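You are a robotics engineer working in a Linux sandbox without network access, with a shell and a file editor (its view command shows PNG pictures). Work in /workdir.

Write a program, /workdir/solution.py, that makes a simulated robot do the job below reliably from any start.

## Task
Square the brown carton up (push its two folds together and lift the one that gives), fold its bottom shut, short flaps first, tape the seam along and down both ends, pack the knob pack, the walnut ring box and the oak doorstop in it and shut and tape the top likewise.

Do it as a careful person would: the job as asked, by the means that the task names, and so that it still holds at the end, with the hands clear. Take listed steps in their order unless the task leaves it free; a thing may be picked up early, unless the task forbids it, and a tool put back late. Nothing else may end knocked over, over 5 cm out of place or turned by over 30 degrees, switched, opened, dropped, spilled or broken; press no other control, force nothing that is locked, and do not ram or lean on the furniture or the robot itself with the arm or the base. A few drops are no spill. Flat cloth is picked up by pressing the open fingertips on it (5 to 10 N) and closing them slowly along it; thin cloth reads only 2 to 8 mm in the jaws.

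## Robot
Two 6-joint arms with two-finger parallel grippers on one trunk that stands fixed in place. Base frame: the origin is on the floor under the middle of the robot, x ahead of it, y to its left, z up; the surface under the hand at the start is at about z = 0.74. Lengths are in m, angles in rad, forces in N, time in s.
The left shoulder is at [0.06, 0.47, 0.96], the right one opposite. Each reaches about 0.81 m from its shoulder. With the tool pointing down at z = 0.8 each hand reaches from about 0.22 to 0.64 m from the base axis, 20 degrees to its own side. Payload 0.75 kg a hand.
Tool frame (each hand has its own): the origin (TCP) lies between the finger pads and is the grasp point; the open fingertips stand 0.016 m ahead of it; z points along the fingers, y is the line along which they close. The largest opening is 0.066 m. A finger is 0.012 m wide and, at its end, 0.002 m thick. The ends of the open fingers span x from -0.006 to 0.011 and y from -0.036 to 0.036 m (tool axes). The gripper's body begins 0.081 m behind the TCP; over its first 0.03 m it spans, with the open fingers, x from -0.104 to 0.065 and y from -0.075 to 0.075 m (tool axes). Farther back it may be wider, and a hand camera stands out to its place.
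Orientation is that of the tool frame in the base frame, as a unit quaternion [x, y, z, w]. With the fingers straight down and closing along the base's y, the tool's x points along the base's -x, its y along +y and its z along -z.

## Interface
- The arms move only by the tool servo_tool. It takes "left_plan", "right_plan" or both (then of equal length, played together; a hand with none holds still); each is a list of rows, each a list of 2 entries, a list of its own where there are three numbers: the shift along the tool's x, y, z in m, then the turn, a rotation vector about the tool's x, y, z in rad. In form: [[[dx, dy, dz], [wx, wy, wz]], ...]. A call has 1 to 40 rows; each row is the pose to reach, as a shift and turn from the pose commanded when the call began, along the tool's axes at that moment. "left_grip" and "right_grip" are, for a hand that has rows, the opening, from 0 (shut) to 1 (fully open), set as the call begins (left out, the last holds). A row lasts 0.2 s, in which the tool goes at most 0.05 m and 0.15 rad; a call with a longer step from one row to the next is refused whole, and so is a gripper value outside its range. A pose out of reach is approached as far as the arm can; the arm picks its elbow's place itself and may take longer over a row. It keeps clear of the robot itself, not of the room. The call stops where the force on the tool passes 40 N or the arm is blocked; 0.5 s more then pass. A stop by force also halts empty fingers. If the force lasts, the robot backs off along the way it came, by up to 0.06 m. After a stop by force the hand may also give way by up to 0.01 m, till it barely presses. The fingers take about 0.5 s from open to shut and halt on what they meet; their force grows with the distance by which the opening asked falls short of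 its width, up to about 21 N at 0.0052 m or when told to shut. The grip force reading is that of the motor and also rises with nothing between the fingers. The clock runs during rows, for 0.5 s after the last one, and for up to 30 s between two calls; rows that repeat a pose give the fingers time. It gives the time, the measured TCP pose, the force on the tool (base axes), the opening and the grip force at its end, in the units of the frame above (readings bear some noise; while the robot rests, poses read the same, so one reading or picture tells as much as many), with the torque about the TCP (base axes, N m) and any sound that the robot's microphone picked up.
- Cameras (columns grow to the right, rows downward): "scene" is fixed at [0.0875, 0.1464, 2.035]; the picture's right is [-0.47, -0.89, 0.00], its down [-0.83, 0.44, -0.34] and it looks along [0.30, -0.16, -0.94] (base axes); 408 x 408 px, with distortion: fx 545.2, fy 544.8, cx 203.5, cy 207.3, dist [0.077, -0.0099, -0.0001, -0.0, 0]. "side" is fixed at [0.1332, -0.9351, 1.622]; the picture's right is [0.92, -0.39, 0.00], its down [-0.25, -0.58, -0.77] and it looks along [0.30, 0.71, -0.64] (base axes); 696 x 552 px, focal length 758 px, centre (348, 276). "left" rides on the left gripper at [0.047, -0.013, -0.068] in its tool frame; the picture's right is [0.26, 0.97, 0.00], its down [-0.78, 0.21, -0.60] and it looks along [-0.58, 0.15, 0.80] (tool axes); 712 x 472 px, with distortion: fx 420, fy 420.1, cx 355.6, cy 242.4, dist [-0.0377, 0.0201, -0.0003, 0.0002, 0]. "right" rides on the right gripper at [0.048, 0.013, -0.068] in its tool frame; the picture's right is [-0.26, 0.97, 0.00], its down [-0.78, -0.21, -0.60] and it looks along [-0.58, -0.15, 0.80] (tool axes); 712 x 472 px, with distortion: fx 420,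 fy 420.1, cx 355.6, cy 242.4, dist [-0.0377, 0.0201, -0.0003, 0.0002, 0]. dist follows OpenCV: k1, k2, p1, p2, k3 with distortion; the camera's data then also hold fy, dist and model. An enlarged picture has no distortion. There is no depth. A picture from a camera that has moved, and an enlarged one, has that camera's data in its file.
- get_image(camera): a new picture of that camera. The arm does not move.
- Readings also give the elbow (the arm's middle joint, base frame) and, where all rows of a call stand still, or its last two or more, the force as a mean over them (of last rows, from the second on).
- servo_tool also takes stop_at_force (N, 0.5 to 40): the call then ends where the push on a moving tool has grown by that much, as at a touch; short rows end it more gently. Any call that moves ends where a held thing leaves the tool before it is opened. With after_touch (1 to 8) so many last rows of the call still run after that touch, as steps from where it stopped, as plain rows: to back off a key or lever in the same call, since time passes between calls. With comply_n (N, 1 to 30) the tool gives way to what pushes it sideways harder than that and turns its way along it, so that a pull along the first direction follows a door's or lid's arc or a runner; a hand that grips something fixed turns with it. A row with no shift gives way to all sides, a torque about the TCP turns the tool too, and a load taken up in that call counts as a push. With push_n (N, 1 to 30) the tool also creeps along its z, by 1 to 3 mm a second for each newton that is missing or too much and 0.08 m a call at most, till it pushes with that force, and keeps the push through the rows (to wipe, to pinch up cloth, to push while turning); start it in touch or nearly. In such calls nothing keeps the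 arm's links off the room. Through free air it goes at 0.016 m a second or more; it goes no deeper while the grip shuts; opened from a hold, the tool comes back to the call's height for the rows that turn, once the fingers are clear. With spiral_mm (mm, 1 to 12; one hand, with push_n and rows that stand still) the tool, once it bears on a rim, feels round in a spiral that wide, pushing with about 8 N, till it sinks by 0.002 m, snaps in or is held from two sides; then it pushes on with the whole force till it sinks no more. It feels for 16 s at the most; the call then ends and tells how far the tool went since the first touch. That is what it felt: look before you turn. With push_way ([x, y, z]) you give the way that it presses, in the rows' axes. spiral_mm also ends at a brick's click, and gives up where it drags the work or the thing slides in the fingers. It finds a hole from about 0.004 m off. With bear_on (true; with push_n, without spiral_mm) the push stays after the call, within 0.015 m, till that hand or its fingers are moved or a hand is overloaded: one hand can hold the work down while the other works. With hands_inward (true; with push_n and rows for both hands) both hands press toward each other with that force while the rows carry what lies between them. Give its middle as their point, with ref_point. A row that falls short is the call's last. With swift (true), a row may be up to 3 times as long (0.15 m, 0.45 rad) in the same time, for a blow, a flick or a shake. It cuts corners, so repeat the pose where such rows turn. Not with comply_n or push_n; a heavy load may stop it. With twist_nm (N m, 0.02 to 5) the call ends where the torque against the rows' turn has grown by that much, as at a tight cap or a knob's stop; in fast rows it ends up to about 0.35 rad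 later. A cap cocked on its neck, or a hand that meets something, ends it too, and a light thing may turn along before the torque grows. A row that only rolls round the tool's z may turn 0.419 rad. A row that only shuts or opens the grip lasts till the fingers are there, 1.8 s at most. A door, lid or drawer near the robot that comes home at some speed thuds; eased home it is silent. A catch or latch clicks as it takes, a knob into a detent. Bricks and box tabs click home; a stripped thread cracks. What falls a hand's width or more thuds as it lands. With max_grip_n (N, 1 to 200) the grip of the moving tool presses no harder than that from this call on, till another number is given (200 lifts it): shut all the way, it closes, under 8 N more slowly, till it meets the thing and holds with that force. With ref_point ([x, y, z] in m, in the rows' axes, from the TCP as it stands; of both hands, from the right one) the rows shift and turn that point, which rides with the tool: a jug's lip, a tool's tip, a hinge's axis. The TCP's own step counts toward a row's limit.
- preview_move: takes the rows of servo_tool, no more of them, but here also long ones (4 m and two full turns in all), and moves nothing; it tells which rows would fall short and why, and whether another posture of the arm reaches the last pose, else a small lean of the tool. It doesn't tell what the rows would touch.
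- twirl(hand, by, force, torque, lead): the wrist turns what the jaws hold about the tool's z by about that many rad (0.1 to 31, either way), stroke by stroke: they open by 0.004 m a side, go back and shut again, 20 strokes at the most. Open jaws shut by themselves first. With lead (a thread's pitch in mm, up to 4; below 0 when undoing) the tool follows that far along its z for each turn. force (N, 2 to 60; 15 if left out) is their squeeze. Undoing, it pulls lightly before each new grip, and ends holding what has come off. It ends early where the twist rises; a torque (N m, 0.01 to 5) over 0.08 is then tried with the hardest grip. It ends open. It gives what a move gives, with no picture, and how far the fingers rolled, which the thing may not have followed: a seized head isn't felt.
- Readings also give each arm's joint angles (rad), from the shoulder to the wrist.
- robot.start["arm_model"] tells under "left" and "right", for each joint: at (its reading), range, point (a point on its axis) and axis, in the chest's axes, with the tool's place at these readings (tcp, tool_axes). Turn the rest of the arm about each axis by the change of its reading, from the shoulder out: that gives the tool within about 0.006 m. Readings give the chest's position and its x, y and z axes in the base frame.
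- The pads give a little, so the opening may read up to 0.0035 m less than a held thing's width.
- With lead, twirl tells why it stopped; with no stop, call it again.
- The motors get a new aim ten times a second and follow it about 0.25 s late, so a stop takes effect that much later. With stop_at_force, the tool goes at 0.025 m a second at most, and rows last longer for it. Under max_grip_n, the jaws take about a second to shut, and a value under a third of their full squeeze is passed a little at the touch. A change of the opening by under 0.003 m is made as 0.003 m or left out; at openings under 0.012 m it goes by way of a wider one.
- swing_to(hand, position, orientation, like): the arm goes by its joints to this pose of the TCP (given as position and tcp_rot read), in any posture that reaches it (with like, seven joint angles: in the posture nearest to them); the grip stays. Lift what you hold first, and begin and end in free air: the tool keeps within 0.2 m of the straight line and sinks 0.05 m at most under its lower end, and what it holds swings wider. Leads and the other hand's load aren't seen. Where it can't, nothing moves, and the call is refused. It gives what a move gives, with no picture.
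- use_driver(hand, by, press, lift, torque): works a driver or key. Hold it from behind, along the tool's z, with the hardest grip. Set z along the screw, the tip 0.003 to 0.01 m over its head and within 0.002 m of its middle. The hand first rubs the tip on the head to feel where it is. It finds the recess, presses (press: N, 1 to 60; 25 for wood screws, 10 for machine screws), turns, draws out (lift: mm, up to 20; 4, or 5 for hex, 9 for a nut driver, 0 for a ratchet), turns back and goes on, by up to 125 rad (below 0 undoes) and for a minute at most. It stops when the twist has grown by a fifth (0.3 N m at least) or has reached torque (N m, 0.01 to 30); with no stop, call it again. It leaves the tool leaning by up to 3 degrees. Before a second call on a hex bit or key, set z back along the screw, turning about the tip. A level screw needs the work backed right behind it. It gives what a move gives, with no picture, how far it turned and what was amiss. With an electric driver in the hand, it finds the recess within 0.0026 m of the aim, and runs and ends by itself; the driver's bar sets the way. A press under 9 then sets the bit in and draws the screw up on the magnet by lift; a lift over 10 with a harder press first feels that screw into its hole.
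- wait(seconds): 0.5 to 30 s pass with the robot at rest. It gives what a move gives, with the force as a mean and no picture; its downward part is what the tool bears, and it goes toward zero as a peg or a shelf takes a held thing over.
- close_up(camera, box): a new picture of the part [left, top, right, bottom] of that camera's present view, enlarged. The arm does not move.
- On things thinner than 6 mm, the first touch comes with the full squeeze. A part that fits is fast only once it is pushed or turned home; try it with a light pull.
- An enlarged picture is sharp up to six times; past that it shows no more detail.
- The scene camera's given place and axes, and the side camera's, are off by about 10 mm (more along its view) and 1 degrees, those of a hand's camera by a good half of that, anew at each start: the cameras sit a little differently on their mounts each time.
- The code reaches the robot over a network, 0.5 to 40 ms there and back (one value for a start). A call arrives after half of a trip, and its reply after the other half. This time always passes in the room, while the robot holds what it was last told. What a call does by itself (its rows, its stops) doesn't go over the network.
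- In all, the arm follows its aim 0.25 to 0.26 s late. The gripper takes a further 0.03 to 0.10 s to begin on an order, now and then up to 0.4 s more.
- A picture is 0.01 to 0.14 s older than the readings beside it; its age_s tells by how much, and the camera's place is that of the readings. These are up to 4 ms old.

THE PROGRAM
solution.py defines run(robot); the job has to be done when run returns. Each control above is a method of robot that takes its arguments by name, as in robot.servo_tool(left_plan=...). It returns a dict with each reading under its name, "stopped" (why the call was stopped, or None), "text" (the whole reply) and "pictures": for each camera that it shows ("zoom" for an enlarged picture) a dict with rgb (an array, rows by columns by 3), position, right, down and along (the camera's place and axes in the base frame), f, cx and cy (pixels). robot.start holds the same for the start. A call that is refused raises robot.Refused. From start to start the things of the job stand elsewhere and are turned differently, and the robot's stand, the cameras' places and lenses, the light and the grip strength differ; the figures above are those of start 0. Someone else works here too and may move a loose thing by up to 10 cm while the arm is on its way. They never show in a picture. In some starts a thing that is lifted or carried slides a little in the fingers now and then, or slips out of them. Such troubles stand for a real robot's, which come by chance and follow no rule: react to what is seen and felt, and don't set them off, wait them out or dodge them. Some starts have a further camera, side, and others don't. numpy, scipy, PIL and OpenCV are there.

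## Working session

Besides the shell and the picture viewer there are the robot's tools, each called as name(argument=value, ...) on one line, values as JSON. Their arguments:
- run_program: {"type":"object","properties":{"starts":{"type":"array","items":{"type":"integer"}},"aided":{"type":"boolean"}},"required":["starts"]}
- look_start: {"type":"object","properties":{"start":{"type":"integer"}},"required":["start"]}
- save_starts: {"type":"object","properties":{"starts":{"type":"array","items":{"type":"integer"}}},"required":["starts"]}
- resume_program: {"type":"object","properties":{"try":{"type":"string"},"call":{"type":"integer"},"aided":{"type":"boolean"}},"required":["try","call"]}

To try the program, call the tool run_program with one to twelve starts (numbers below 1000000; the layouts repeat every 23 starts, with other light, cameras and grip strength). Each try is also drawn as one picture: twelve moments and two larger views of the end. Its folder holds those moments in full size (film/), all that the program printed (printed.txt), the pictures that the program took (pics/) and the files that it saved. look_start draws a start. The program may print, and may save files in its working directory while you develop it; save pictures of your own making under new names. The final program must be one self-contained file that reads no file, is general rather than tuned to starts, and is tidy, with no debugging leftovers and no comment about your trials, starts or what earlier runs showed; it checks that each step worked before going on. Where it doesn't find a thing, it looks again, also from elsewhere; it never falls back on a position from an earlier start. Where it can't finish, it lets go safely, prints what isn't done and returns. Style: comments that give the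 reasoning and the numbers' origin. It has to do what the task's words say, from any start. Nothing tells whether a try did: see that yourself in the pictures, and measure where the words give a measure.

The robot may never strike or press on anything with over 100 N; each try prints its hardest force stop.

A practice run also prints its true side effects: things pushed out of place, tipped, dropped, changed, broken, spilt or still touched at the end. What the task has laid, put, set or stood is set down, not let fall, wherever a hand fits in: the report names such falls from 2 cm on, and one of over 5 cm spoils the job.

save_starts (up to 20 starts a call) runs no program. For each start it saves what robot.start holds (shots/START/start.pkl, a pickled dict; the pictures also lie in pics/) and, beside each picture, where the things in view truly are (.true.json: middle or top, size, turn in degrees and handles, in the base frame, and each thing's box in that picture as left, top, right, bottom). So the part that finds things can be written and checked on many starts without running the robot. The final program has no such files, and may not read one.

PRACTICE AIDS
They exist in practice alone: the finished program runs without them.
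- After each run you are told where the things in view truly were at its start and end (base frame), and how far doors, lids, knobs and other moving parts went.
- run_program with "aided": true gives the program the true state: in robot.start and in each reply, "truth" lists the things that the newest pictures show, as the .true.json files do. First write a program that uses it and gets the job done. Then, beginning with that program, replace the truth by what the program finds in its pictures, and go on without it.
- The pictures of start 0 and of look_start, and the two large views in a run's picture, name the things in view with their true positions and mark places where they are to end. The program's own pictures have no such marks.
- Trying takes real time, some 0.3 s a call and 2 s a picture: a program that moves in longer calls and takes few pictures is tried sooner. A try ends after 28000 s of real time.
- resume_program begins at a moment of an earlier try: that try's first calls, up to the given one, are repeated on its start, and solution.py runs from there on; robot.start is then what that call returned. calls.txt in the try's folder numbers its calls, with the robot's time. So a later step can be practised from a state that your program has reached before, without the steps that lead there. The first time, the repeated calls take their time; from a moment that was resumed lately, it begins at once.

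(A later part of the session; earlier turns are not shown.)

```bash
cd /workdir; cat src/d_things.py src/e_look.py src/f_items.py
```

```text
# ------------------------------------------------------------------------------------------ things

# The carton, measured in pictures: half its length and width to the middle of the board, and so on.
HALF_LENGTH, HALF_WIDTH, WALL, FLAP, BOARD = 0.097, 0.067, 0.096, 0.066, 0.0035
HALF_FLAT = 0.1613


def card(view):
    return np.minimum(view.warm, 0.6) / 0.35


def reddish(view):
    return np.clip(view.red - 0.08, 0, 0.45) / 0.3


def orange_or_red(view):
    """For the gun on the table, where a hand's camera may show the top of its roll as a pale yellow."""
    return np.maximum(reddish(view), card(view))


def white_or_blue(view):
    return np.clip(view.light, -0.1, 0.25) / 0.35 + np.clip(-view.warm, 0, 0.6) / 0.4


class Thing:
    """Something on the table. Its state is x, y and yaw, followed by whatever else its shape takes."""

    def __init__(self, name, shape, period, state=(0.46, -0.02, 0.0), spread=(), field=card, area=(0.2, 0.3)):
        self.name, self.period, self.field = name, period, field
        self.shape = shape if callable(shape) else partial(list, shape)
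        self.state, self.spread = np.array(state, float), np.r_[0.02, 0.02, 10.0, spread]
        self.home, self.area = np.r_[state[:2], TABLE], area     # where to search: a centre and its extent
        self.size = 2 * norm(np.vstack(self.shape(*state[3:]))[:, :2], axis=1).max()
        self.seen = False

    @property
    def pose(self):
        return on_table(*self.state[:3])

    @property
    def top(self):
        return np.vstack(self.solids())[:, 2].max()

    def facing(self, yaw):
        """Of the poses in which it looks the same, the one nearest to a yaw."""
        return on_table(*self.state[:2], yaw + wrap(self.state[2] - yaw, self.period))

    def solids(self, state=None):
        state = self.state if state is None else state
        return [place(on_table(*state[:3]), solid) for solid in self.shape(*state[3:])]


class Item(Thing):
    """A thing to pack. It is taken across its y; `off_centre` is how far along its x a grip is still safe."""

    def __init__(self, name, solid, period, off_centre, field=card):
        super().__init__(name, [solid], period, field=field)
        self.width, self.height, self.off_centre = np.ptp(solid[:, 1]), solid[:, 2].max(), off_centre
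        self.opening = min(self.width + 0.02, FULL_OPEN)

    def grip(self, turn, along, tilt, lean=0):
        """A hand's pose in the item's frame, with the fingertips at least 7 mm below its top."""
        tips = shift(along, 0, self.height - (0.013 if lean else 0.010))
        return turn_z(turn) @ tips @ turn_x(lean) @ turn_y(-tilt) @ DOWN @ shift(x=-0.0035)


def make_items():
    """In the order of packing. The doorstop's +x is its tall end."""
    wedge = np.vstack([block((-55,), (-19, 19), (0, 4)), block((35, 50), (-19, 19), (34,)),
                       block((55,), (-19, 19), (0, 28))])
    return [Item("knob pack", block((-47.5, 47.5), (-25, 25), (0, 32)), 180, 0.033, white_or_blue),
            Item("oak doorstop", wedge, 360, 0.040),
            Item("walnut ring box", block((-27, 27), (-27, 27), (0, 38)), 90, 0.012)]


def cylinder(x, y, radius, zs):
    return np.array([(x + radius * cos(a), y + radius * sin(a), z) for a in range(0, 360, 15) for z in zs]) / 1000


# The tape gun as it lies, its nose toward +x: the roll, the handle, and the middle of the roller.
GUN_SHAPE = [cylinder(38, 9, 54, (3, 53)),
             np.vstack([block((-152, -22), (-28.5, -6), (17, 39)), block((-152, -22), (-23.5, -11), (12, 44))])]
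ROLLER = np.array([0.141, -0.050, 0.029])

# Flat, the carton's x runs from the fold that stays down to the one that gives; +y is its top.
FLAT_SHAPE = [block((-161.3, 161.3), (-48, 48), (0, 9)), block((-157.6, 157.6), (-114, 114), (0, 9))]


def lying_shape(angle):
    """The carton lying on a long wall, with its short walls at an angle to that; the origin is under that wall."""
    base = block((-98.5, 98.5), (-114, 114), (0,))
    return [np.vstack([base, base + (0.134 * cos(angle), 0, 0.134 * sin(angle) + BOARD)])]


def standing_shape(rim, shear, *flaps):
    """The standing carton, with x along the seam. An upper flap stands upright at 0 degrees and is shut at 90."""
    # The boards do not meet at the corners, the flaps still less than the walls. The short flaps fold a board lower.
    low = rim - BOARD
    solids = [np.vstack([block((-95, 95), (-68.5, 68.5), (1000 * rim,)), block((-93, 93), (-68.5, 68.5), (0,)),
                         block((-98.5, 98.5), (-65, 65), (1000 * low,)), block((-98.5, 98.5), (-63, 63), (0,))])]
    creases = [(0, HALF_LENGTH, low, 63), (180, HALF_LENGTH, low, 63), (90, HALF_WIDTH, rim, 93), (270, HALF_WIDTH, rim, 93)]
    for (turn, out, height, half), angle in zip(creases, flaps):
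        solids.append(place(turn_z(turn) @ shift(out, 0, height) @ turn_y(-angle),
                            block((-1.7, 1.7), (-half, half), (0, 1000 * FLAP))))
    return [solid @ np.array([[1, 0, 0], [sin(shear), cos(shear), 0], [0, 0, 1]]) for solid in solids]


class Plan:
    """The table seen from above as a grid of 4 mm cells, for telling what is in the way."""

    CELL, ORIGIN, SHAPE = 0.004, np.array([0.1, -0.7]), (300, 175)

    @classmethod
    def points(cls):
        rows, columns = np.indices(cls.SHAPE)
        return np.dstack([cls.ORIGIN + cls.CELL * np.dstack([columns, rows]), np.full(cls.SHAPE, TABLE)])

    @classmethod
    def covered(cls, solids, below=0.045, margin=0.0):
        """The cells under those parts of convex solids that are lower than `below` over the table."""
        cells = np.zeros(cls.SHAPE, np.uint8)
        for solid in solids:
            low, high = solid[solid[:, 2] < TABLE + below], solid[solid[:, 2] >= TABLE + below, None]
            if len(low):
                cuts = low + (high - low) * (TABLE + below - low[:, 2:]) / (high[..., 2:] - low[:, 2:])
                outline = (np.vstack([low, *cuts])[:, :2] - cls.ORIGIN) / cls.CELL
                cv2.fillConvexPoly(cells, cv2.convexHull(np.int32(outline * 16)), 1, shift=4)
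        return cv2.distanceTransform(1 - cells, cv2.DIST_L2, 3) <= margin / cls.CELL if margin else cells > 0


class Watcher(Rig):
    """Finds the things and keeps track of them."""

    def __init__(self, robot):
        super().__init__(robot)
        self.carton = Thing("carton", FLAT_SHAPE, 180, (0.43, -0.15, 0.0))
        self.gun = Thing("tape gun", GUN_SHAPE, 360, (0.46, -0.46, 0.0), field=orange_or_red, area=(0.13, 0.18))
        self.items = make_items()     # those not yet packed

    def obstacles(self):
        carton = self.carton
        return [(*carton.state[:2], carton.size / 2 + 0.03, carton.top + 0.025)] if carton.top > TABLE + 0.03 else []

    def others(self, thing):
        return [solid for other in (self.carton, self.gun, *self.items) if other.seen and other is not thing
                for solid in other.solids()]

    def match(self, thing, views, state):
        """Takes the state that fits the pictures best near a given one, if they bear it out."""
        for view in views:
            view.hidden = view.hidden + self.others(thing)
        fits = [fit(views, thing.field, thing.solids, state, thing.spread)]
        if isinstance(thing, Item) and thing.period == 360:     # from above, a wedge's two ends look much alike
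            fits.append(fit(views, thing.field, thing.solids, state + (0, 0, 180), thing.spread))
        state, support, in_sight = fits[-1] if fits[-1][1] > fits[0][1] + 0.1 else fits[0]
        self.note(thing, views, state, support, in_sight)
        if support < 0.7 or in_sight < 0.25:     # two long sides alone, or the gun's roll, give up to 0.65
            return False
        thing.state, thing.seen = state, True
        return True

    def note(self, *args):
        pass

    def close_view(self, thing, state):
        return self.zoom(np.vstack(thing.solids(state)).mean(0), 1.15 * thing.size + 0.08)

    def glance(self, thing):
        """Looks where the thing was, with the arms where they are."""
        return self.match(thing, [self.close_view(thing, thing.state)], thing.state)

    def search_in(self, thing, view, centre, extent):
        field = thing.field(view) * (1 - view.mask(self.others(thing)))
        yaws = thing.state[2] + np.arange(-thing.period / 2, thing.period / 2, 5 if thing.size > 0.2 else 10)
        # A thing looks the same only over a part of the picture, so a wide area is searched in tiles.
        counts = np.int32(np.divide(extent, 0.2 * norm(view.pose[:3, 3] - centre))) + 1
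        tiles = itertools.product(*(np.linspace(-e, e, 2 * n + 1)[1::2] for e, n in zip(extent, counts)), [0])
        _, *found = max(search(view, field, thing.shape(*thing.state[3:]), centre + tile, extent / counts, yaws)
                        for tile in tiles)
        return np.r_[found, thing.state[3:]]

    def find(self, thing):
        """Looks where the thing was, then all over the table from above, then from both hands."""
        if thing.seen and self.glance(thing):
            return
        self.park()
        state = self.search_in(thing, self.zoom(thing.home, 0.75), thing.home, thing.area)
        if self.match(thing, [self.close_view(thing, state)], state):
            return
        outlooks = [(self.left, 0.12), (self.right, -0.12), (self.right, -0.45), (self.right, -0.33)]
        for arm, y in sorted(outlooks, key=lambda outlook: abs(outlook[1] - thing.state[1]))[:3]:
            if arm.busy or arm.load:
                continue
            self.approach({arm: [shift(0.28, y, 1.0) @ DOWN]}, grip=1.0, hold=2)
            view = self.hand_view(arm)
            state = self.search_in(thing, view, np.array([0.46, y, TABLE]), (0.2, 0.2))
            self.park(arm)
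            if self.match(thing, [view], state):
                return
        thing.seen = False
        raise Failed(f"the {thing.name} is not to be seen")

    def close_in(self, thing, plan, by_hand=False, **options):
        """Brings the hands to the first poses of plan() and looks again, as somebody may have moved the thing."""
        for _ in range(4):
            paths, before = plan(), thing.pose
            self.approach(paths, hold=2, **options)
            self.learn(paths)
            views = [self.hand_view(arm) for arm in paths] if by_hand else [self.close_view(thing, thing.state)]
            if self.match(thing, views, thing.state) and np.all(np.less(distance(before, thing.pose), (0.015, 0.2))):
                return
            self.park()
            self.find(thing)
        raise Failed(f"the {thing.name} is not where the hands go for it")


# ------------------------------------------------------------------------------------ moving items

WORK = np.array([0.37, -0.03])      # where both hands reach all of the standing carton
# What the standing carton takes up as it is turned there, and the hands' bulky sides as they turn it over.
STANDING_ROOM = [place(on_table(*WORK), solid) for solid in (
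    cylinder(0, 0, 125, (0, 160)), block((-50, 50), (150, 215), (0, 160)), block((-50, 50), (-215, -150), (0, 160)))]
PACK_TILT = 24      # lifts the hand's bulky side over the carton's standing flap

# A way to take an item: the arm, and the hand's pose in the item's frame.
Way = namedtuple("Way", "arm grip")


class Handler(Watcher):
    """Picks the items up and sets them aside."""

    def survey(self):
        """Finds everything, and which part of the table is there to set things on."""
        for thing in (self.carton, self.gun, *self.items):
            self.find(thing)
        self.park()
        view, points = self.overview(), Plan.points()
        pixels = view.project(points)
        # The floor beyond the table is far darker than any shadow, the stands behind it are whiter.
        light, warm = sample(view.light, pixels, -9.0), sample(view.warm, pixels)
        bare = (light > -0.7) & (light < 0.25) & (np.abs(warm) < 0.2)
        bare |= sample(cv2.dilate(view.mask(self.others(None)), np.ones((7, 7))), pixels) > 0
        bare = cv2.morphologyEx(np.uint8(bare), cv2.MORPH_CLOSE, np.ones((5, 5)))
        # The things have been laid out well clear of the stands.
        self.left.far = self.right.far = far = max(self.left.far, np.vstack(self.others(None))[:, 0].max() + 0.025)
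        self.table = (cv2.erode(bare, np.ones((3, 3))) > 0) & (points[..., 0] > 0.282) & (points[..., 0] < far - 0.009)
        for arm in self.arms:
            self.feel_table(arm)
        self.solve()

    def feel_table(self, arm):
        """Lowers the shut hand on a bare spot until it stays behind, which ties the heights of arm and camera to the table."""
        spots = Plan.points()[self.table & ~Plan.covered(self.others(None), 1.0, 0.035)]
        spots = (shift(*spot) @ DOWN for spot in spots[np.argsort(norm(spots - (*WORK, TABLE), axis=1))])
        spot = next(spot for spot in spots if norm(arm.wrist(spot)) < arm.REACH - 0.02)
        self.approach({arm: [shift(z=0.1) @ spot, spot]}, grip=0.0)
        self.move({arm: shift(z=0.025) @ spot})
        self.learn([arm])
        self.move({arm: shift(z=0.008) @ spot}, step=0.006)
        while arm.pose[2, 3] - arm.goal[2, 3] < 0.006:
            if arm.goal[2, 3] < TABLE - 0.03:
                raise Failed("the table is not felt")
            self.rise([arm], -0.004)
        self.touches.append((arm, arm.joints, inv(arm.nominal(arm.joints)) @ arm.reading))
        self.debug("felt %.4f" % arm.pose[2, 3])
        self.rise([arm], 0.1)
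        self.park(arm)

    @staticmethod
    def over(hand):
        """A pose short of a grip, from which the hand's camera sees what is to be gripped."""
        return shift(z=0.03) @ hand @ shift(0.02, 0, -0.05)

    def in_the_way_of(self, item, *more):
        """Heights over the table, each with the cells in which something reaches up to it."""
        solids = self.others(item) + list(more)
        return [(high, Plan.covered([s for s in solids if low < s[:, 2].max() - TABLE <= high], 1.0))
                for low, high in ((0.015, 0.042), (0.042, 0.065), (0.065, 0.18))]

    def can_work(self, arm, hand, item, blocked):
        """Whether the arm gets down to a grip on the table, with room for the opened fingers."""
        if norm(arm.wrist(hand)) > arm.REACH - 0.005:
            return False
        solids = [np.vstack(ends) for ends in zip(hand_at(hand, item.opening), hand_at(self.over(hand), item.opening))]
        if any(cells.any() and (Plan.covered(solids, height) & cells).any() for height, cells in blocked):
            return False
        posture = arm.posture_for([hand, self.over(hand)])
        return posture is not None and arm.stays_clear([posture], TABLE + 0.003)

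    def ways(self, item, pose, blocked, leans):
        """The ways to take an item at a pose: those that serve for packing, and others for each of the leans.

        A hand that tilts along the item, or leans a little across it, reaches farther.
        """
        grips = [item.grip(turn, item.off_centre, PACK_TILT) for turn in range(0, 360, item.period)]
        for lean, tilt, turn in itertools.product(leans, (20, 0, 45, -20, -45), range(0, 360, min(item.period, 180))):
            along = 0.03 * cos(turn) if item.period == 360 else -0.8 * item.off_centre * tilt / 45
            grips.append(item.grip(turn, along, tilt, lean))
        return (Way(arm, grip) for grip, arm in itertools.product(grips, self.arms)
                if self.can_work(arm, pose @ grip, item, blocked))

    def free_spots(self, item, zones):
        """Poses for the item on the table, outside the zones and clear of all else; the remotest first."""
        gun = place(self.gun.pose, np.vstack([*GUN_SHAPE, ROLLER]))
        taken = [Plan.covered(self.others(item), 1.0, 0.018), Plan.covered([gun], 1.0, 0.045), *zones]
        free, points, spots = np.uint8(self.table & ~np.any(taken, axis=0)), Plan.points(), []
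        for yaw in range(0, 360, 30):
            corners = place(turn_z(yaw), item.shape()[0])[:, :2] / Plan.CELL + 17
            footprint = cv2.fillConvexPoly(np.zeros((35, 35), np.uint8), cv2.convexHull(np.int32(corners + 0.5)), 1)
            spots += [(x, y, yaw) for x, y, _ in points[::3, ::2][cv2.erode(free, footprint)[::3, ::2] > 0]]
        return [on_table(*spot) for spot in sorted(spots, key=lambda spot: -spot[0] - abs(spot[1]))]

    def plan_move(self, item, zones):
        """A way and a spot outside the first zone, and as many more as can be; if possible one to pack the item from.

        Where no arm reaches both the item and such a spot, it is a spot from which the other arm can go on.
        """
        def moves(start, spots, leans):
            ways = list(self.ways(item, start, now, leans))
            return ((way, spot) for spot in spots for way in ways if self.can_work(way.arm, spot @ way.grip, item, now))

        now, later = self.in_the_way_of(item), self.in_the_way_of(item, STANDING_ROOM[0])
        midway = self.free_spots(item, [])
        midway.sort(key=lambda spot: norm(spot[:2, 3] - (0.3, -0.1 * np.sign(item.state[1]))))
        demands = [(zones[:count], leans) for count in range(len(zones), 0, -1) for leans in ((), (0,))]
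        for outside, leans in demands or [([], ())]:
            goals = [spot for spot in self.free_spots(item, outside)[::2] if any(self.ways(item, spot, later, leans))]
            relays = (move for move in itertools.islice(moves(item.pose, midway, (0, 15, -15)), 0, 300, 30)
                      if any(moves(move[1], goals, (0,))))
            direct = itertools.chain(moves(item.pose, goals, (0,)), moves(item.pose, goals, (15, -15)))
            if move := next(direct, None) or next(relays, None):
                return move
        raise Failed(f"there is no room for the {item.name}")

    def seat(self, arm, grip, shape, field, views, swivels=(0,)):
        """Sees how a thing sits in the fingers, where it may slide and swivel. Returns that grip and how well it fits."""
        def solids(x):
            return [place(arm.pose @ motion(x[:3], x[3:]) @ inv(grip), solid) for solid in shape]

        spread = np.array([0.005, 0.001, 0.005, 0.02, 0.07, 0.02])
        found, support, _ = max((fit(views, field, solids, np.radians([0, 0, 0, 0, swivel, 0]), spread)
                                 for swivel in swivels), key=lambda result: result[1])
        self.debug("seat", found, support, (views, solids(found), arm.pose))
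        grip = grip @ inv(motion(found[:3], found[3:])) if support > 0.55 else grip
        arm.load = [place(inv(grip), solid) for solid in shape]
        return grip, support

    def check_hold(self, arm, item, grip):
        if abs(arm.width - item.width + 0.002) > 0.005:
            raise Failed(f"the {item.name} is not in the hand")
        return self.seat(arm, grip, item.shape(), item.field, [self.hand_view(arm)])[0]

    def pick(self, item, choose):
        """Takes the item up as choose() has it, which returns a way and a place; returns arm, grip and that place."""
        def plan():
            chosen[:] = way, _ = choose()
            hand = item.pose @ way.grip
            return {way.arm: [self.over(hand), hand]}

        chosen = []
        self.close_in(item, plan, by_hand=True, grip=item.opening / FULL_OPEN)
        (arm, grip), target = chosen
        hand = item.pose @ grip
        self.settle({arm: shift(z=0.028) @ hand}, step=0.015)
        self.settle({arm: hand}, step=0.01, within=0.0025)
        self.grip([arm], 0)
        item.seen = False
        arm.load = [place(inv(grip), solid) for solid in item.shape()]
        arm.put_back = partial(self.set_down, arm, item, grip, item.pose)
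        self.move({arm: [shift(z=0.025) @ hand, self.over(hand)]}, step=0.015)
        return arm, self.check_hold(arm, item, grip), target

    def set_down(self, arm, item, grip, spot):
        self.approach({arm: [self.over(spot @ grip), spot @ grip]}, hold=2)
        self.learn([arm])
        seat = self.check_hold(arm, item, grip)
        # What has swivelled in the fingers is levelled by the table.
        hand = shift(*(spot @ seat)[:3, 3] - (spot @ grip)[:3, 3]) @ spot @ grip
        self.settle({arm: shift(z=0.025) @ hand}, within=0.003)
        self.settle({arm: hand}, step=0.008, within=0.003)
        self.grip([arm], item.opening)
        arm.load = []
        item.state, item.seen = np.r_[spot[:2, 3], yaw_of(spot)], True
        self.move({arm: [shift(z=0.025) @ hand, self.over(hand)]})
        self.park(arm)

    def set_aside(self, item, zones):
        self.find(item)
        arm, grip, spot = self.pick(item, lambda: self.plan_move(item, zones))
        self.set_down(arm, item, grip, spot)

    def rearrange(self, misplaced, zones):
        """Sets items aside until none is misplaced. Where one cannot be moved, its neighbour makes room for the hand."""
        stuck = []
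        for _ in range(10):
            for item in self.items:
                self.find(item)
            if not any(map(misplaced, self.items)):
                return
            # From left to right, as the room on the left is scarce and only the left arm reaches it.
            item = min(filter(misplaced, self.items), key=lambda item: (stuck.count(item), -item.state[1]))
            neighbours = sorted(self.items, key=lambda other: norm(other.state[:2] - item.state[:2]))[1:]
            if stuck.count(item) > len(neighbours) + 1:
                break
            if item in stuck and neighbours:
                self.succeeds(self.set_aside, neighbours[(stuck.count(item) - 1) % len(neighbours)],
                              [Plan.covered(item.solids(), margin=0.11), *zones])
            if not self.succeeds(self.set_aside, item, zones):
                stuck.append(item)
        raise Failed("the items cannot be put where they are needed")

    def make_room(self, needed, *later):
        """Clears the items from under the solids of the next step, and if possible from those of later ones."""
        crowded = Plan.covered(needed, margin=0.008)
        self.rearrange(lambda item: (Plan.covered(item.solids()) & crowded).any(),
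                       [Plan.covered(solids, margin=0.016) for solids in (needed, *later, STANDING_ROOM)])
```

```bash
cd /workdir; cat src/g_square.py src/h_flip.py
```

```text
# ------------------------------------------------------------------------------------ squaring up

TUBE_X = 0.45       # nearer in, the wrists meet the robot's stand when they take the lying carton


class Squarer(Handler):
    """Turns the flat carton into a tube that stands bottom up."""

    def find_flat(self):
        """The outline is the same after half a turn, but the dark slots between the flaps lie off the middle."""
        self.find(self.carton)
        view = self.close_view(self.carton, self.carton.state)
        light = np.where(view.mask(view.hidden), 1.0, view.light)
        xs, ys = np.meshgrid(np.linspace(-0.038, -0.02, 19), np.r_[-0.105:-0.06:0.005, 0.06:0.105:0.005])
        slots = [view.project(place(self.carton.pose @ turn_z(turn), np.dstack([xs, ys, 0 * xs + 0.008])))
                 for turn in (0, 180)]
        dark = [np.minimum(sample(light, pixels).min(1), 0).mean() for pixels in slots]
        self.carton.state[2] = wrap(self.carton.state[2] + 180 * np.argmin(dark))

    def fold_hands(self, flat, angle=0.0, gap=0.0, lift=0.0, left_lean=18):
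        """The shut fingertips on the two folds, with the right one swung up by an angle about its wall's crease.

        A tip that rests on the table has its leading corner 3 mm up at a lean of 18 degrees, and 6 mm at 36.
        So the left one meets only the lower layer and the right one the upper, and the squeeze parts them.
        """
        frame, wall = flat @ turn_z(90), 0.127
        left = shift(0, HALF_FLAT + gap, 0.0099 * sin(left_lean) + lift) @ self.left.leaning(left_lean, -90)
        right = (shift(0, wall - HALF_FLAT - wall * cos(angle) - gap, 0.0099 * sin(36) + wall * sin(angle) + lift)
                 @ self.right.leaning(36, -90))
        return {self.left: frame @ left @ shift(x=0.0014), self.right: frame @ right @ shift(x=0.0014)}

    def squaring_room(self, flat):
        """The solids that the carton and the hands take up on the table from squaring to standing."""
        poses = [*self.fold_hands(flat, gap=0.025).values(), *self.fold_hands(flat).values(),
                 self.fold_hands(flat, gap=0.03, left_lean=45)[self.left]]
        tube = on_table(TUBE_X, flat[1, 3] + HALF_FLAT - HALF_LENGTH, -90)
        return ([solid for pose in poses for solid in hand_at(pose, 0)] + [place(flat, solid) for solid in FLAT_SHAPE]
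                + [np.vstack([place(tube, lying_shape(90)[0]), place(on_table(*WORK, -90), standing_shape(WALL, 0)[0])])])

    def squaring_place(self):
        """As far to the right as the left arm and the tape gun allow, which leaves the most room for the items."""
        gun = Plan.covered(self.gun.solids(), 1.0, 0.012)
        for y in np.arange(-0.21, 0, 0.01):
            if not (Plan.covered(self.squaring_room(on_table(0.385, y, -90)), 0.064) & gun).any():
                break
        return on_table(0.385, y, -90)

    def drag_path(self, target):
        """Up to a quarter turn toward the target. Large turns are made midway between the stand, leaflet and gun."""
        x, y, yaw = self.carton.state
        turn = np.clip(wrap(yaw_of(target) - yaw), -90, 90)
        stops = [self.carton.pose, on_table(*target[:2, 3], yaw + turn)]
        if abs(turn) > 30:
            y = max(target[1, 3], np.vstack(self.gun.solids())[:, 1].max() + 0.21)
            stops[1:1] = on_table(0.41, y, yaw), on_table(0.41, y, yaw + turn)
        return stops[:1] + interpolate({0: stops[0]}, {0: stops[1:]}, 0.02, 0.1)[0]

    def drag_hands(self, path, height):
        """Both hands' ways with their fingertips on the carton, as near to its middle as the arms reach."""
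        middle = path[len(path) // 2]
        for x, y in sorted(itertools.product((0, -0.02, -0.04, -0.06), (0, 0.02, 0.04, 0.06, -0.02, -0.04)), key=norm):
            spots = {arm: place(inv(middle), middle[:3, 3] + (x, y + arm.side * 0.075, 0)) for arm in self.arms}
            hands = {arm: [shift(*place(pose, spot)) @ turn_z(arm.side * 30) @ arm.leaning(30, -90) for pose in path]
                     for arm, spot in spots.items()}
            if all(np.all(np.abs(spots[arm][:2]) < (0.145, 0.1)) and norm(arm.wrist(shift(z=0.08) @ pose)) < arm.REACH - 0.008
                   for arm in self.arms for pose in hands[arm]):
                return {arm: [shift(z=height) @ pose for pose in hands[arm]] for arm in self.arms}
        raise Failed("the flat carton is out of reach")

    def drag(self):
        """Slides the flat carton under two fingertips until its folds face the hands."""
        def plan():
            self.find_flat()
            path = self.drag_path(target)
            self.make_room([place(pose, solid) for pose in path for solid in FLAT_SHAPE], self.squaring_room(target))
            return {arm: [shift(z=0.07) @ poses[0]] + poses for arm, poses in self.drag_hands(path, 0.012).items()}

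        for _ in range(5):
            self.find_flat()
            target = self.squaring_place()
            if np.all(np.less(distance(self.carton.pose, target), (0.012, 0.08))):
                return self.make_room(self.squaring_room(self.carton.pose))
            self.close_in(self.carton, plan, grip=0.0)
            paths, press = self.drag_hands(self.drag_path(target), 0.012), {arm: (0, 0, -10) for arm in self.arms}
            self.settle({arm: shift(z=0.015) @ path[0] for arm, path in paths.items()}, within=0.004)
            self.move({arm: path[0] for arm, path in paths.items()}, step=0.006, push=press)
            self.settle(paths, within=0.004, axes=LEVEL, step=0.015, push=press)
            for arm in self.arms:
                arm.lead[:2] = 0    # or the hands would drag the carton on as they ease off
            self.stay(self.arms, hold=0)
            self.rise(self.arms, 0.07, step=0.015)
            self.carton.state[:] = *self.drag_path(target)[-1][:2, 3], yaw_of(self.drag_path(target)[-1])
            self.park()
        raise Failed("the flat carton does not slide into place")

    def square(self):
        """Pushes the two folds together and lifts the right one, on past square, as the creases spring back."""
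        left, right, flat = self.left, self.right, self.carton
        self.close_in(flat, lambda: {arm: [self.fold_hands(flat.pose, gap=0.025, lift=0.08)[arm], pose]
                                     for arm, pose in self.fold_hands(flat.pose).items()}, grip=0.0)
        self.settle(self.fold_hands(flat.pose, gap=0.02, lift=0.015), step=0.015)
        if not self.glance(flat):
            raise Failed("the flat carton is not between the hands")
        frame = (flat.pose @ turn_z(90))[:3, :3]

        def fold(angles, squeeze, lift, **pose):
            """The squeeze acts from fold to fold, the lift along the right fold's arc."""
            chord = np.array([0, 0.195 + 0.127 * cos(angles[-1]), -0.127 * sin(angles[-1])])
            force = squeeze * chord / norm(chord) + lift * np.array([0, sin(angles[-1]), cos(angles[-1])])
            poses = [self.fold_hands(flat.pose, angle, **pose) for angle in angles]
            self.move({arm: [hands[arm] for hands in poses] for arm in self.arms}, step=0.008,
                      push={right: frame @ force, left: frame @ (0, -force[1], -1.5)})
            self.debug(angles[-1])

        # The tips come down close to the folds, as they would dig in if they slid far over the table.
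        self.settle(self.fold_hands(flat.pose, gap=0.007, lift=0.012), axes=LEVEL, step=0.005)
        self.settle(self.fold_hands(flat.pose, gap=0.007, lift=0.004), step=0.004)
        self.move(self.fold_hands(flat.pose, gap=0.007, lift=-0.002), step=0.003)
        fold([0], 10, -1)
        fold([0], 18, 3)
        fold([5, 10, 15], 18, 7)
        fold([25, 35, 45], 9, 6)
        if abs(norm(left.pose[:3, 3] - right.pose[:3, 3]) - 0.298) > 0.01:
            raise Failed("the fold did not give")
        fold([55], 6, 4, left_lean=45)
        fold([65, 75, 85, 95, 105], 3, 4, left_lean=45)
        self.move({left: [self.fold_hands(flat.pose, gap=0.03, left_lean=45)[left],
                          self.fold_hands(flat.pose, gap=0.12, lift=0.1, left_lean=45)[left]]})
        for angles, down in (([115, 125, 135, 145], 6), ([130, 115, 100, 85, 70], 0)):
            self.move({right: [self.fold_hands(flat.pose, angle)[right] for angle in angles]}, step=0.008, hold=5,
                      push={right: (0, 0, -down)})
            self.debug(angles[-1])
        self.move({right: shift(0, -0.03, 0.06) @ right.goal})
        self.carton = Thing("carton", lying_shape, 180, (*place(flat.pose, (0.0985 - HALF_FLAT, 0, 0))[:2], flat.state[2], 85), [8])
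        self.carton.seen = True
        self.park()
        self.find(self.carton)
        if self.carton.state[3] < 72:
            raise Failed("the carton has sprung back")


# ---------------------------------------------------------------------------- standing and turning

# The long flaps' creases over the table: bottom up the carton stands on its top flaps, upright on its shut bottom.
RIM_BOTTOM_UP, RIM_UPRIGHT = FLAP + WALL, WALL + 0.004


class Turner(Squarer):
    """Stands the tube up, turns it on the table and turns it over."""

    def expect(self, pose, rim, short=0.0, long=0.0):
        """Takes it that the carton now stands at a pose, with its upper flaps at these angles."""
        self.rim, self.flaps = rim, (short, short, long, long)
        self.carton = Thing("carton", partial(standing_shape, rim), 180, (*pose[:2, 3], yaw_of(pose), 0, *self.flaps),
                            [3, 5, 5, 8, 8])
        self.carton.seen = True

    def find_standing(self):
        self.park()
        self.carton.state[4:] = self.flaps
        self.find(self.carton)

    def tube(self):
        """The middle of the lying tube, with x toward its top."""
        return self.carton.facing(-90) @ shift(HALF_WIDTH * cos(self.carton.state[3]), 0, 0.068) @ turn_z(90)

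    def push_out(self):
        """Pushes the tube away by the edge of its upper flap, with two fingers, which also lines it up."""
        def hand(x, up=0.0, yaw=0.0):
            return shift(*place(self.tube(), (x - 0.121, 0, 0.051 + up))) @ turn_z(yaw) @ DOWN

        self.find(self.carton)
        if self.tube()[0, 3] > TUBE_X - 0.008 and abs(yaw_of(self.tube())) < 12:
            return
        arm = self.left if self.tube()[1, 3] > 0 else self.right
        self.close_in(self.carton, lambda: {arm: [hand(-0.025, 0.09), hand(-0.02)]}, grip=1.0)
        self.settle({arm: hand(-0.02, yaw=yaw_of(self.tube()))}, within=0.004)
        end = shift(max(TUBE_X - self.tube()[0, 3], 0.015)) @ hand(0)
        self.settle({arm: [hand(0, yaw=yaw_of(self.tube())), end]}, within=0.004, step=0.012)
        self.move({arm: [shift(-0.02) @ end, shift(-0.03, 0, 0.08) @ end]})
        self.carton.state[0] += end[0, 3] - hand(0)[0, 3]
        self.park()
        self.find(self.carton)
        if self.tube()[0, 3] < TUBE_X - 0.012:
            raise Failed("the tube lies too near the robot's stand")

    def flap_pinches(self, tube, back=0.0, splay=0.0):
        """The hands on the two short bottom flaps, which they may bend out a little to stay within reach.

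        They slope by 28 degrees: less would meet the robot's stand at first, more would be out of reach in the end.
        """
        return {arm: tube @ shift(-WALL / 2, arm.side * 0.096) @ turn_z(-arm.side * splay)
                @ shift(-0.024 - back, 0, -0.0035) @ turn_y(-62) @ DOWN for arm in self.arms}

    def stand_up(self):
        """Takes the lying tube by its short bottom flaps and stands it on its top flaps."""
        def carried(angle, lift=0.025):
            """The tube on its way, with its lowest edge `lift` over the table."""
            pose = blend(self.tube(), on_table(*WORK), angle / 90)
            pose[2, 3] = TABLE + 0.114 * sin(angle) + 0.068 * cos(angle) + lift
            return pose @ turn_y(angle)

        def plan():
            self.push_out()
            poses = [self.flap_pinches(shift(z=z) @ self.tube(), 0.06) for z in (0.11, 0.03)]
            return together(poses + [self.flap_pinches(carried(a), splay=a / 6) for a in (0, 30, 60, 90)])

        self.close_in(self.carton, plan, grip=0.6)
        self.settle(self.flap_pinches(shift(z=0.025) @ self.tube(), 0.055), within=0.003)
        self.settle(self.flap_pinches(self.tube()), step=0.015, within=0.004)
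        self.grip(self.arms, 0)
        if not all(0.0005 < arm.width < 0.008 for arm in self.arms):
            raise Failed("the flaps are not between the fingers")
        self.debug("pinched")
        self.move(together([self.flap_pinches(carried(a), splay=a / 6) for a in range(0, 91, 5)]))
        self.debug("carried")
        self.learn(self.arms)
        self.move(together([self.flap_pinches(carried(90, -0.002), splay=splay) for splay in (15, 0)]), step=0.006)
        self.grip(self.arms, 0.033)
        self.move({arm: shift(0, arm.side * 0.005, 0.06) @ arm.goal @ turn_y(-28) for arm in self.arms})
        self.expect(on_table(*WORK, -90), RIM_BOTTOM_UP)
        self.find_standing()

    def in_place(self, target, slack):
        apart, askew = distance(self.carton.facing(yaw_of(target)), target)
        return apart < 0.008 * slack and askew < 0.07 * slack

    def turn_path(self, target):
        start = self.carton.facing((self.carton.state[2] + 135) % 180 - 135)
        return [start] + interpolate({0: start}, {0: [target]}, 0.015, 0.08)[0]

    def turn_by_flap(self, target, slack=1.0):
        """Pinches the long flap on the right hand's side and slides the carton to a pose."""
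        def pinches(up=0.0):
            path = self.turn_path(target)
            lean = self.carton.state[7 if cos(yaw_of(path[0]) - self.carton.state[2]) > 0 else 6]
            return [pose @ shift(0, 0.03 * sin(lean) - HALF_WIDTH, self.rim + 0.028 + up) @ DOWN for pose in path]

        arm = self.right
        for _ in range(4):
            self.find_standing()
            if self.in_place(target, slack):
                return
            self.make_room([place(pose, self.carton.shape(0)[0]) for pose in self.turn_path(target)])
            self.close_in(self.carton, lambda: {arm: pinches(0.075)[:1] + pinches()}, grip=0.6)
            self.settle({arm: pinches(0.05)[0]}, within=0.003)
            self.settle({arm: pinches()[0]}, step=0.015, within=0.003)
            self.grip([arm], 0)
            self.settle({arm: pinches()}, step=0.015, turn=0.08, within=0.003)
            self.grip([arm], 0.033)
            self.rise([arm], 0.075)
            self.carton.state[:3] = *target[:2, 3], yaw_of(target)
            slack = max(slack, 1.5)
        raise Failed("the carton does not turn")

    def turn_by_walls(self, target):
        """Slides the carton between the open left hand and the shut right one: three points that fix its yaw.

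        The right hand keeps coming from the right, since its wrist would go straight if it turned along.
        """
        def hands(pose, gap=0.0, up=0.0):
            tips = {arm: pose @ shift(0, arm.side * (0.075 + gap), self.rim - 0.032 + up) for arm in self.arms}
            tips[self.right] = shift(*tips[self.right][:3, 3]) @ turn_z(10)
            return {arm: tips[arm] @ arm.leaning(40, 90) for arm in self.arms}

        for slack in (1.0, 1.5, 1.5, 2.0):
            self.find_standing()
            if self.in_place(target, slack):
                return
            self.make_room([place(pose, self.carton.shape(0)[0]) for pose in self.turn_path(target)])
            self.close_in(self.carton, lambda: together([hands(self.turn_path(target)[0], 0.02, 0.09)]
                                                        + [hands(pose) for pose in self.turn_path(target)]),
                          grip={self.left: 1.0, self.right: 0.0})
            path = self.turn_path(target)
            self.settle(hands(path[0], 0.016), within=0.003)
            self.move(hands(path[0], -0.009), step=0.008)
            self.move(together([hands(pose, -0.009) for pose in path]), step=0.01)
            self.move(together([hands(path[-1], 0.02), hands(path[-1], 0.05, 0.11)]))
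            self.carton.state[:3] = *target[:2, 3], yaw_of(target)
        raise Failed("the carton does not turn")

    def turn_over(self):
        """Clamps the carton between the ends of both hands' pads, near its centre of mass, and rolls the wrists."""
        def hands(height, angle=0.0, gap=0.0):
            middle = self.carton.facing(0) @ shift(z=height) @ turn_y(90 - angle)
            return {arm: middle @ shift(0, arm.side * (0.069 + gap)) @ arm.leaning(90, -90) @ shift(x=-0.0035)
                    for arm in self.arms}

        def rolled(angle):
            return hands(0.014 + 0.099 * sin(angle) + max(0.088 * cos(angle), -0.074 * cos(angle)), angle, -0.015)

        def plan():
            self.turn_by_walls(on_table(*WORK))
            self.make_room(STANDING_ROOM)
            return together([hands(0.21, gap=0.045), hands(0.088)] + [rolled(a) for a in range(0, 181, 30)])

        self.close_in(self.carton, plan, grip=0.35)
        self.settle(hands(0.12, gap=0.022), within=0.004)
        self.settle(hands(0.090, gap=0.012))
        self.move(hands(0.090, gap=-0.015), step=0.006)
        self.debug("clamped")
        self.move(together([rolled(angle) for angle in range(0, 181, 5)]), step=0.015, turn=0.1)
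        self.debug("rolled")
        self.move(hands(0.076, 180, -0.015), step=0.005)
        self.move(together([hands(0.085, 180, 0.03), hands(0.24, 180, 0.1)]), step=0.015)
        self.expect(self.carton.facing(0), RIM_UPRIGHT)
        self.find_standing()
```

```bash
cd /workdir; cat src/i_flaps.py src/j_tape.py src/k_pack.py src/z_job.py
```

```text
# ------------------------------------------------------------------------------------------- flaps

TAPE_YAW = -35      # with the seam at this slant, the right arm gets the tape gun round both ends


def on_flap(angle, radius, gap):
    """A point outside a flap that is folded by an angle: how far inward of its crease, and how far above."""
    return radius * sin(angle) - gap * cos(angle), radius * cos(angle) + gap * sin(angle)


class Folder(Turner):
    """Folds the upper flaps. The fingertips follow the flaps' arcs, as they do not slide on card."""

    def fold_along(self, angles, hands, force):
        """Folds in small stages with the force that the creases take, so that the light carton is not pushed aside."""
        for before, angle in itertools.pairwise(angles):
            ahead = {arm: (hands(angle + 1)[arm] - pose)[:3, 3] for arm, pose in hands(angle).items()}
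            self.settle(together([hands(a) for a in np.linspace(before, angle, 4)]), within=0.004, step=0.008,
                        push={arm: force * way / norm(way) for arm, way in ahead.items()})
            self.debug(angle)
            if self.lag(self.arms) > 0.008:
                raise Failed("the flaps jam")

    def fold_short_flaps(self):
        """Creases both short flaps far inward and holds them there, so that they stay about level by themselves.

        A flap springs back by a little less than half, and the long flaps pass over the short ones from 82 degrees on.
        """
        def tips(inward, up, lean=25):
            return {arm: self.carton.facing(-90) @ turn_z(90) @ shift(0, arm.side * (HALF_LENGTH - inward), self.rim + up)
                    @ arm.leaning(lean, 0) @ shift(x=-0.0035) for arm in self.arms}

        def hands(angle):
            inward, up = on_flap(angle, 0.042, 0.004)
            return tips(inward, up - BOARD, np.interp(angle, (100, 140), (25, 10)))

        def plan():
            self.turn_by_flap(on_table(*WORK, -90), slack=2.0)
            return together([tips(-0.05, 0.10), tips(-0.02, 0.04), hands(90), hands(155)])

        self.close_in(self.carton, plan, grip=0.0)
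        self.settle(tips(-0.02, 0.039), within=0.003)
        self.fold_along((0, 15, 35, 60, 85, 110, 135), hands, 3.5)
        self.move(together([hands(145), hands(155)]), step=0.008, push={arm: arm.force for arm in self.arms})
        self.debug(155)
        self.robot.wait(seconds=20)
        self.move(together([tips(0.03, -0.03, 15), tips(0.036, 0.05), tips(0, 0.10)]), step=0.012)
        self.expect(self.carton.pose, self.rim, short=85)
        self.find_standing()
        self.debug("creased")

    def on_long_flap(self, arm, inward, up, lean=None):
        """A hand with its fingertips on its long flap; the shut right one faces the gap of the open left one.

        The right arm comes square to the seam, so it has to lean less, and the other way up, to stay within its wrist's range.
        """
        attitude = arm.leaning(lean or 45, 90) if arm is self.left else arm.leaning(28, -90)
        return (self.carton.facing(TAPE_YAW) @ shift(-0.01, arm.side * (HALF_WIDTH - inward), self.rim + up)
                @ attitude @ shift(x=-0.0035))

    def fold_long_flaps(self):
        """Folds both long flaps; then the left hand reaches over the seam and holds both, which frees the right."""
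        left, right, hand = self.left, self.right, self.on_long_flap

        def hands(angle):
            return {arm: hand(arm, *on_flap(angle, 0.046, 0.005)) for arm in self.arms}

        def plan():
            (self.turn_by_walls if self.flaps[2] else self.turn_by_flap)(on_table(*WORK, TAPE_YAW))
            return together([{arm: hand(arm, -0.06, 0.10) for arm in self.arms}, hands(0), hands(90)])

        self.close_in(self.carton, plan, grip={left: 1.0, right: 0.0})
        angles = (28, 45) if self.flaps[2] else (0, 12, 28, 45)
        self.settle({arm: hand(arm, *on_flap(angles[0], 0.046, 0.027)) for arm in self.arms}, within=0.003)
        self.fold_along(angles, hands, 5.5)
        self.flaps = self.flaps[:2] + (65, 65)      # from now on they are shut, or sprung back to about 50 degrees
        self.fold_along((45, 62, 78), hands, 5.5)
        self.move(hands(90), step=0.008, push={arm: (0, 0, -7) for arm in self.arms})
        self.carton.state[4:] = 90
        self.glance(self.carton)
        self.debug("shut")
        self.settle({left: [hand(left, 0.05, 0.021, 55), hand(left, 0.082, 0.021, 58)]}, 0.006, LEVEL, step=0.008)
        self.move({left: hand(left, 0.082, 0.006, 58)}, step=0.008, push={left: (0, 0, -12)})
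        left.busy = True
        self.move({right: hand(right, 0.0, 0.10)})
        self.park(right)
        self.debug("held")
        if abs(left.pose[2, 3] - TABLE - self.rim - 0.006) > 0.007 or not self.glance(self.carton):
            raise Failed("the long flaps do not lie flat")


# ------------------------------------------------------------------------------------------ taping

# The gun at work, in the carton's frame: nose down, with the tape trailing toward +x.
NOSE_DOWN = turn_y(90) @ turn_x(90)
# The handle is taken just behind the roll. Lifted, the gun swivels in the pads until it rests against the hand.
GUN_GRIP = shift(-0.046, -0.017, 0.020) @ turn_z(180) @ DOWN
GUN_HANG = shift(-0.051, -0.018, 0.032) @ turn_y(-40) @ turn_z(180) @ DOWN @ shift(z=TIP)
# Seen edge on, the gun also shows its roller and the tape that runs to it.
GUN_IN_HAND = GUN_SHAPE + [np.vstack([cylinder(141, -50, 12.5, (5, 53)), block((79,), (43,), (5, 53))])]
READY = (140, 40, -55)      # off the far end; see gun_hand


class Taper(Folder):
    """Tapes the seam with the gun in the right hand."""

    def gun_arc(self, angles):
        """The hand's way as it raises the gun's handle while the nose stays on the table.

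        The wrist's roll has a gap of 12 degrees just about here; if need be the gun is taken and left that much askew.
        """
        def arc(angles, askew):
            return [self.gun.pose @ shift(0.2 * (1 - cos(angle)), 0, 0.2 * sin(angle)) @ GUN_GRIP @ turn_z(askew)
                    for angle in angles]

        return arc(angles, next((askew for askew in (0, 3, -3, 6, -6, 9, -9, 12, -12) if self.right.posture_for(
            arc((0, 50), askew - 2.5) + arc((50, 0), askew + 2.5)) is not None), 0))

    def check_gun(self):
        if not 0.017 < self.right.width < 0.028:     # the handle is 24 mm thick
            raise Failed("the tape gun is not in the hand")

    def take_gun(self):
        arm = self.right
        self.close_in(self.gun, lambda: {arm: [shift(0.03, 0, 0.16) @ self.gun_arc([0])[0]]}, by_hand=True, grip=0.75)
        hand = self.gun_arc([0])[0]
        self.approach({arm: [shift(z=0.1) @ hand, hand]})
        self.settle({arm: shift(z=0.05) @ hand})
        self.settle({arm: hand}, step=0.012)
        self.grip([arm], 0)
        self.check_gun()
        self.held, self.gun.seen = GUN_HANG, False
        arm.load, arm.put_back = [place(inv(self.held), solid) for solid in GUN_IN_HAND], self.put_gun_back
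        self.move({arm: self.gun_arc(range(5, 46, 5)) + [shift(z=0.11) @ self.gun_arc([45])[0]]}, step=0.02)

    def put_gun_back(self):
        arm, arc = self.right, self.gun_arc(range(40, -1, -5))
        self.approach({arm: [shift(z=0.11) @ arc[0], *arc]})
        self.settle({arm: shift(z=0.03) @ arc[0]}, within=0.004, axes=LEVEL)
        self.settle({arm: arc}, step=0.015, within=0.004)
        self.grip([arm], 0.05)
        arm.load, self.gun.seen = [], True
        self.rise([arm], 0.16)
        self.debug("gun back")
        self.park(arm)

    def gun_hand(self, x, z, lean):
        """The hand for the roller's middle at x and z (mm, from the middle of the rim) and the gun's lean toward -x."""
        return (self.carton.facing(TAPE_YAW) @ shift(x / 1000, 0, self.rim + z / 1000) @ turn_y(-lean) @ NOSE_DOWN
                @ shift(*-ROLLER) @ self.held)

    def bring_gun(self):
        """Brings the gun to the far end and sees how it sits in the hand."""
        arm, stops = self.right, [(150, 70, 0), (125, -30, -62), (0, 15, 0), (-122, -18, 62)]
        self.approach({arm: [self.gun_hand(*stop) for stop in stops]})
        self.move({arm: self.gun_hand(*READY)}, hold=2)
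        self.check_gun()
        views = [self.hand_view(arm), self.zoom(place(arm.pose @ inv(self.held), (0.03, 0, 0.029)), 0.4)]
        self.held, support = self.seat(arm, self.held, GUN_IN_HAND, reddish, views, swivels=range(-16, 25, 8))
        if support < 0.55:
            raise Failed("it cannot be seen how the tape gun sits in the hand")

    def lay_tape(self):
        """Rolls the tape up the far end, along the seam and down the near end, in one strip.

        The tape takes from about 4 N on. Hand and grip give way, so the roller is sent some way into the card:
        it touches the ends at x = 111 and the top at z = 16. It would catch under the rim if it were pressed
        round the corners, so it is lifted there; the tape bridges such a short way.
        """
        arm, frame = self.right, self.carton.facing(TAPE_YAW)[:3, :3].T
        roller = place(inv(self.held), ROLLER)

        def roll(*stops, along="xyz", settle=False):
            stops = np.vstack([np.linspace(a, b, 5)[1:] for a, b in itertools.pairwise([last[:], *stops])])
            last[:] = stops[-1]
            path, axes = {arm: [self.gun_hand(*stop) for stop in stops]}, frame[["xyz".index(a) for a in along]]
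            if settle:
                self.settle(path, 0.003, axes, roller, step=0.01, turn=0.06)
            else:
                self.move(path, step=0.008, turn=0.06)
                self.learn([arm], axes, roller)
            self.debug("roll", last)
            self.check_gun()

        last = list(READY)
        roll((135, 5, -62), settle=True)
        roll((125, -30, -62), settle=True)
        roll((85, -30, -62), (85, -12, -62), along="y")
        roll((112, 24, -50), settle=True)
        roll((85, 26, -35), settle=True)
        roll((85, -5, -30), (50, -5, -15), along="xy")

        # The tape now holds the flaps. The left hand makes way and presses the carton down beside the seam.
        hand = partial(self.on_long_flap, self.left)
        self.move({self.left: [hand(0.082, 0.031, 58), hand(0.02, 0.031, 50)]}, step=0.01)
        self.move({self.left: hand(0.02, 0.006, 50)}, step=0.008, push={self.left: (0, 0, -19)})

        roll((-20, -5, 0), along="xy")
        roll((-88, -5, 25), along="xy")
        roll((-100, 24, 45), settle=True)
        roll((-122, 10, 58), settle=True)
        roll((-122, -18, 64), settle=True)
        roll((-75, -18, 64), (-75, -45, 64), along="y")
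        # The roll would meet the rim before the blade meets the card, but the tape parts as the gun is drawn away.
        roll((-135, -40, 55), (-160, -20, 45), along="y")
        roll((-160, 70, 20), (-60, 110, 0), along="y")

    def end_views(self):
        """Each hand looks at the end of the carton that is on its side, the right one from as far round as it reaches."""
        ends = {self.left: turn_z(180) @ shift(0.1), self.right: shift(0.1) @ turn_z(-30)}
        self.approach({arm: [self.carton.facing(TAPE_YAW) @ end @ shift(0.06, 0, self.rim + 0.04) @ turn_y(35)
                             @ turn_z(180) @ DOWN] for arm, end in ends.items()}, grip=1.0, hold=2)
        views = [self.hand_view(arm) for arm in self.arms]
        self.park()
        return views

    def check_tape(self):
        """Looks at the seam from above and at each end from a hand. Taped card is redder than the card beside it."""
        def redder(view, points):
            """By how much, on the paler of the two sides of the seam."""
            def tone(*offsets):
                pixels = view.project(place(pose, np.array(points)[:, None] + np.outer(offsets, (0, 1, 0))))
                return np.median(sample(view.red, pixels), axis=1)

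            return np.min([tone(*side * np.r_[0.008, 0.012, 0.016]) - tone(*side * np.r_[0.034, 0.04, 0.046])
                           for side in (1, -1)], axis=0)

        self.find_standing()
        pose, above = self.carton.facing(TAPE_YAW), self.close_view(self.carton, self.carton.state)
        near, far = self.end_views()
        # The tape measures 0.1 to 0.25 and bare card under 0.02; where the tape glares, another view shows it.
        seam = [(x, 0, self.rim + 0.002) for x in np.linspace(-0.084, 0.084, 15)]
        along = np.mean(np.max([redder(view, seam) for view in (above, near, far)], axis=0) > 0.04)
        down = [0.005 * np.sum(redder(view, [(x, 0, self.rim - depth) for depth in np.arange(0.0075, 0.07, 0.005)]) > 0.07)
                + 0.005 for view, x in ((near, -0.0985), (far, 0.0985))]
        self.debug("tape", along, down, (above, near, far))
        if along < 0.85 or min(down) < 0.03:
            raise Failed("the tape does not run all along the seam and down both ends")

    def seal(self):
        self.fold_long_flaps()
        self.take_gun()
        self.bring_gun()
        self.lay_tape()
        self.left.busy = False
        self.rise([self.left], 0.08)
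        self.park(self.left)
        self.put_gun_back()
        self.check_tape()
        self.flaps = (90,) * 4

    def shut(self):
        if not self.flaps[2]:
            self.fold_short_flaps()
        self.seal()


# ----------------------------------------------------------------------------------------- packing

# Where the fingertips let each item go along the seam, how the hand leans for that, and how high the item then is.
# The finger rail just fits between the short flaps, so the hand leans to reach toward the ends.
STOWAGE = {"knob pack": (0.048, 20, 0.018), "oak doorstop": (-0.048, -20, 0.018), "walnut ring box": (-0.003, 0, 0.008)}
FLOOR = 0.008


class Packer(Taper):
    """Lays the items side by side across the upright carton."""

    def stow_path(self, arm, item, grip):
        """The hand's poses from over the carton down to where it lets go.

        The item goes in at the middle. Lower down it moves close to the far long wall, which makes room for the
        hand's camera on the near side and brings the hand's bulky side clear of the far flap.
        """
        along, lean, high = STOWAGE[item.name]
        nominal = turn_y(-PACK_TILT) @ DOWN
        grip = turn_z(90 * round(yaw_of(nominal @ inv(grip)) / 90)) @ grip
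        off_centre = grip[0, 3]

        def hand(share, across, up):
            tip = (share * along, -arm.side * across, FLOOR + grip[2, 3] + up)
            return self.carton.facing(0) @ shift(*tip) @ turn_y(-share * lean) @ turn_z(-90 * arm.side) @ nominal

        aside = min(0.048, off_centre + 0.060 - np.vstack(item.shape())[:, 0].max())
        return [hand(0, off_centre - 0.03, 0.20), hand(0, off_centre, 0.175), hand(0, off_centre, 0.135),
                hand(0, aside, 0.085), hand(1, aside, 0.06), hand(1, aside, high)]

    def pack(self, item):
        def ways():
            return self.ways(item, item.pose, self.in_the_way_of(item), leans=())

        def choose():
            self.rearrange(lambda other: other is item and not any(ways()), [])
            return next(ways()), None

        self.turn_by_flap(on_table(*WORK) @ shift(-0.005, 0.015), slack=1.25)     # the left arm is at full stretch here
        arm, grip, _ = self.pick(item, choose)
        arm.busy = True
        self.close_in(self.carton, lambda: {arm: self.stow_path(arm, item, grip)})
        path = self.stow_path(arm, item, self.check_hold(arm, item, grip))
        self.settle({arm: path[1]})
        for pose in path[2:]:
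            self.settle({arm: pose}, step=0.01, turn=0.08, within=0.003)
            self.debug("stow")
        if arm.width < item.width - 0.007:
            raise Failed(f"the {item.name} is no longer in the hand")
        self.grip([arm], item.width + 0.01)
        arm.load, arm.busy = [], False
        self.items.remove(item)
        self.move({arm: path[-2::-1]}, step=0.015)
        self.debug("packed")
        self.park(arm)


# ----------------------------------------------------------------------------------------- the job

class Job(Packer):
    """Runs the steps, and after any trouble gets the hands clear so that the step can begin anew."""

    def let_go(self):
        for arm in self.arms:
            arm.rebase()
            arm.busy = False
            if arm.width < 0.012:   # nothing that is carried is this thin
                arm.load = []
        pinching = [arm for arm in self.arms if 0.0005 < arm.width < 0.012]
        if pinching:
            self.grip(pinching, 0.033)
        clear = self.carton.top + 0.06
        for arm in self.arms:
            back = shift(z=0.01) @ arm.goal @ shift(z=-0.025)
            low = arm.outline(arm.posture)[:, 2].min()
            if low < clear:
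                with suppress(Failed):      # at the end of its reach the arm gets clear by parking
                    self.move({arm: [back, shift(z=clear - low) @ back]}, step=0.015)
        self.park()
        for arm in self.arms:
            if arm.load:
                arm.put_back()

    def succeeds(self, step, *arguments):
        try:
            step(*arguments)
            return True
        except (Failed, self.robot.Refused) as trouble:
            print(f"Trouble: {trouble}")
        for _ in range(3):
            with suppress(Failed, self.robot.Refused):
                self.let_go()
                break
        return False

    def steps(self):
        yield "measuring the robot", self.calibrate
        yield "finding the things", self.survey
        yield "squaring the carton up", self.square_up
        yield "standing it bottom up", self.stand_up
        yield "shutting and taping the bottom", self.shut
        yield "turning it over", self.turn_over
        for item in self.items:
            yield f"packing the {item.name}", partial(self.pack, item)
        yield "shutting and taping the top", self.shut

    def square_up(self):
        self.drag()
        self.square()

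    def debug(self, *a):
        pass


def run(robot):
    job = Job(robot)
    steps = list(job.steps())
    for done, (_, step) in enumerate(steps):
        if not any(job.succeeds(step) for _ in range(4)):
            print("Not done:", "; ".join(name for name, _ in steps[done:]))
            return
    print("The carton is packed, shut and taped.")
```

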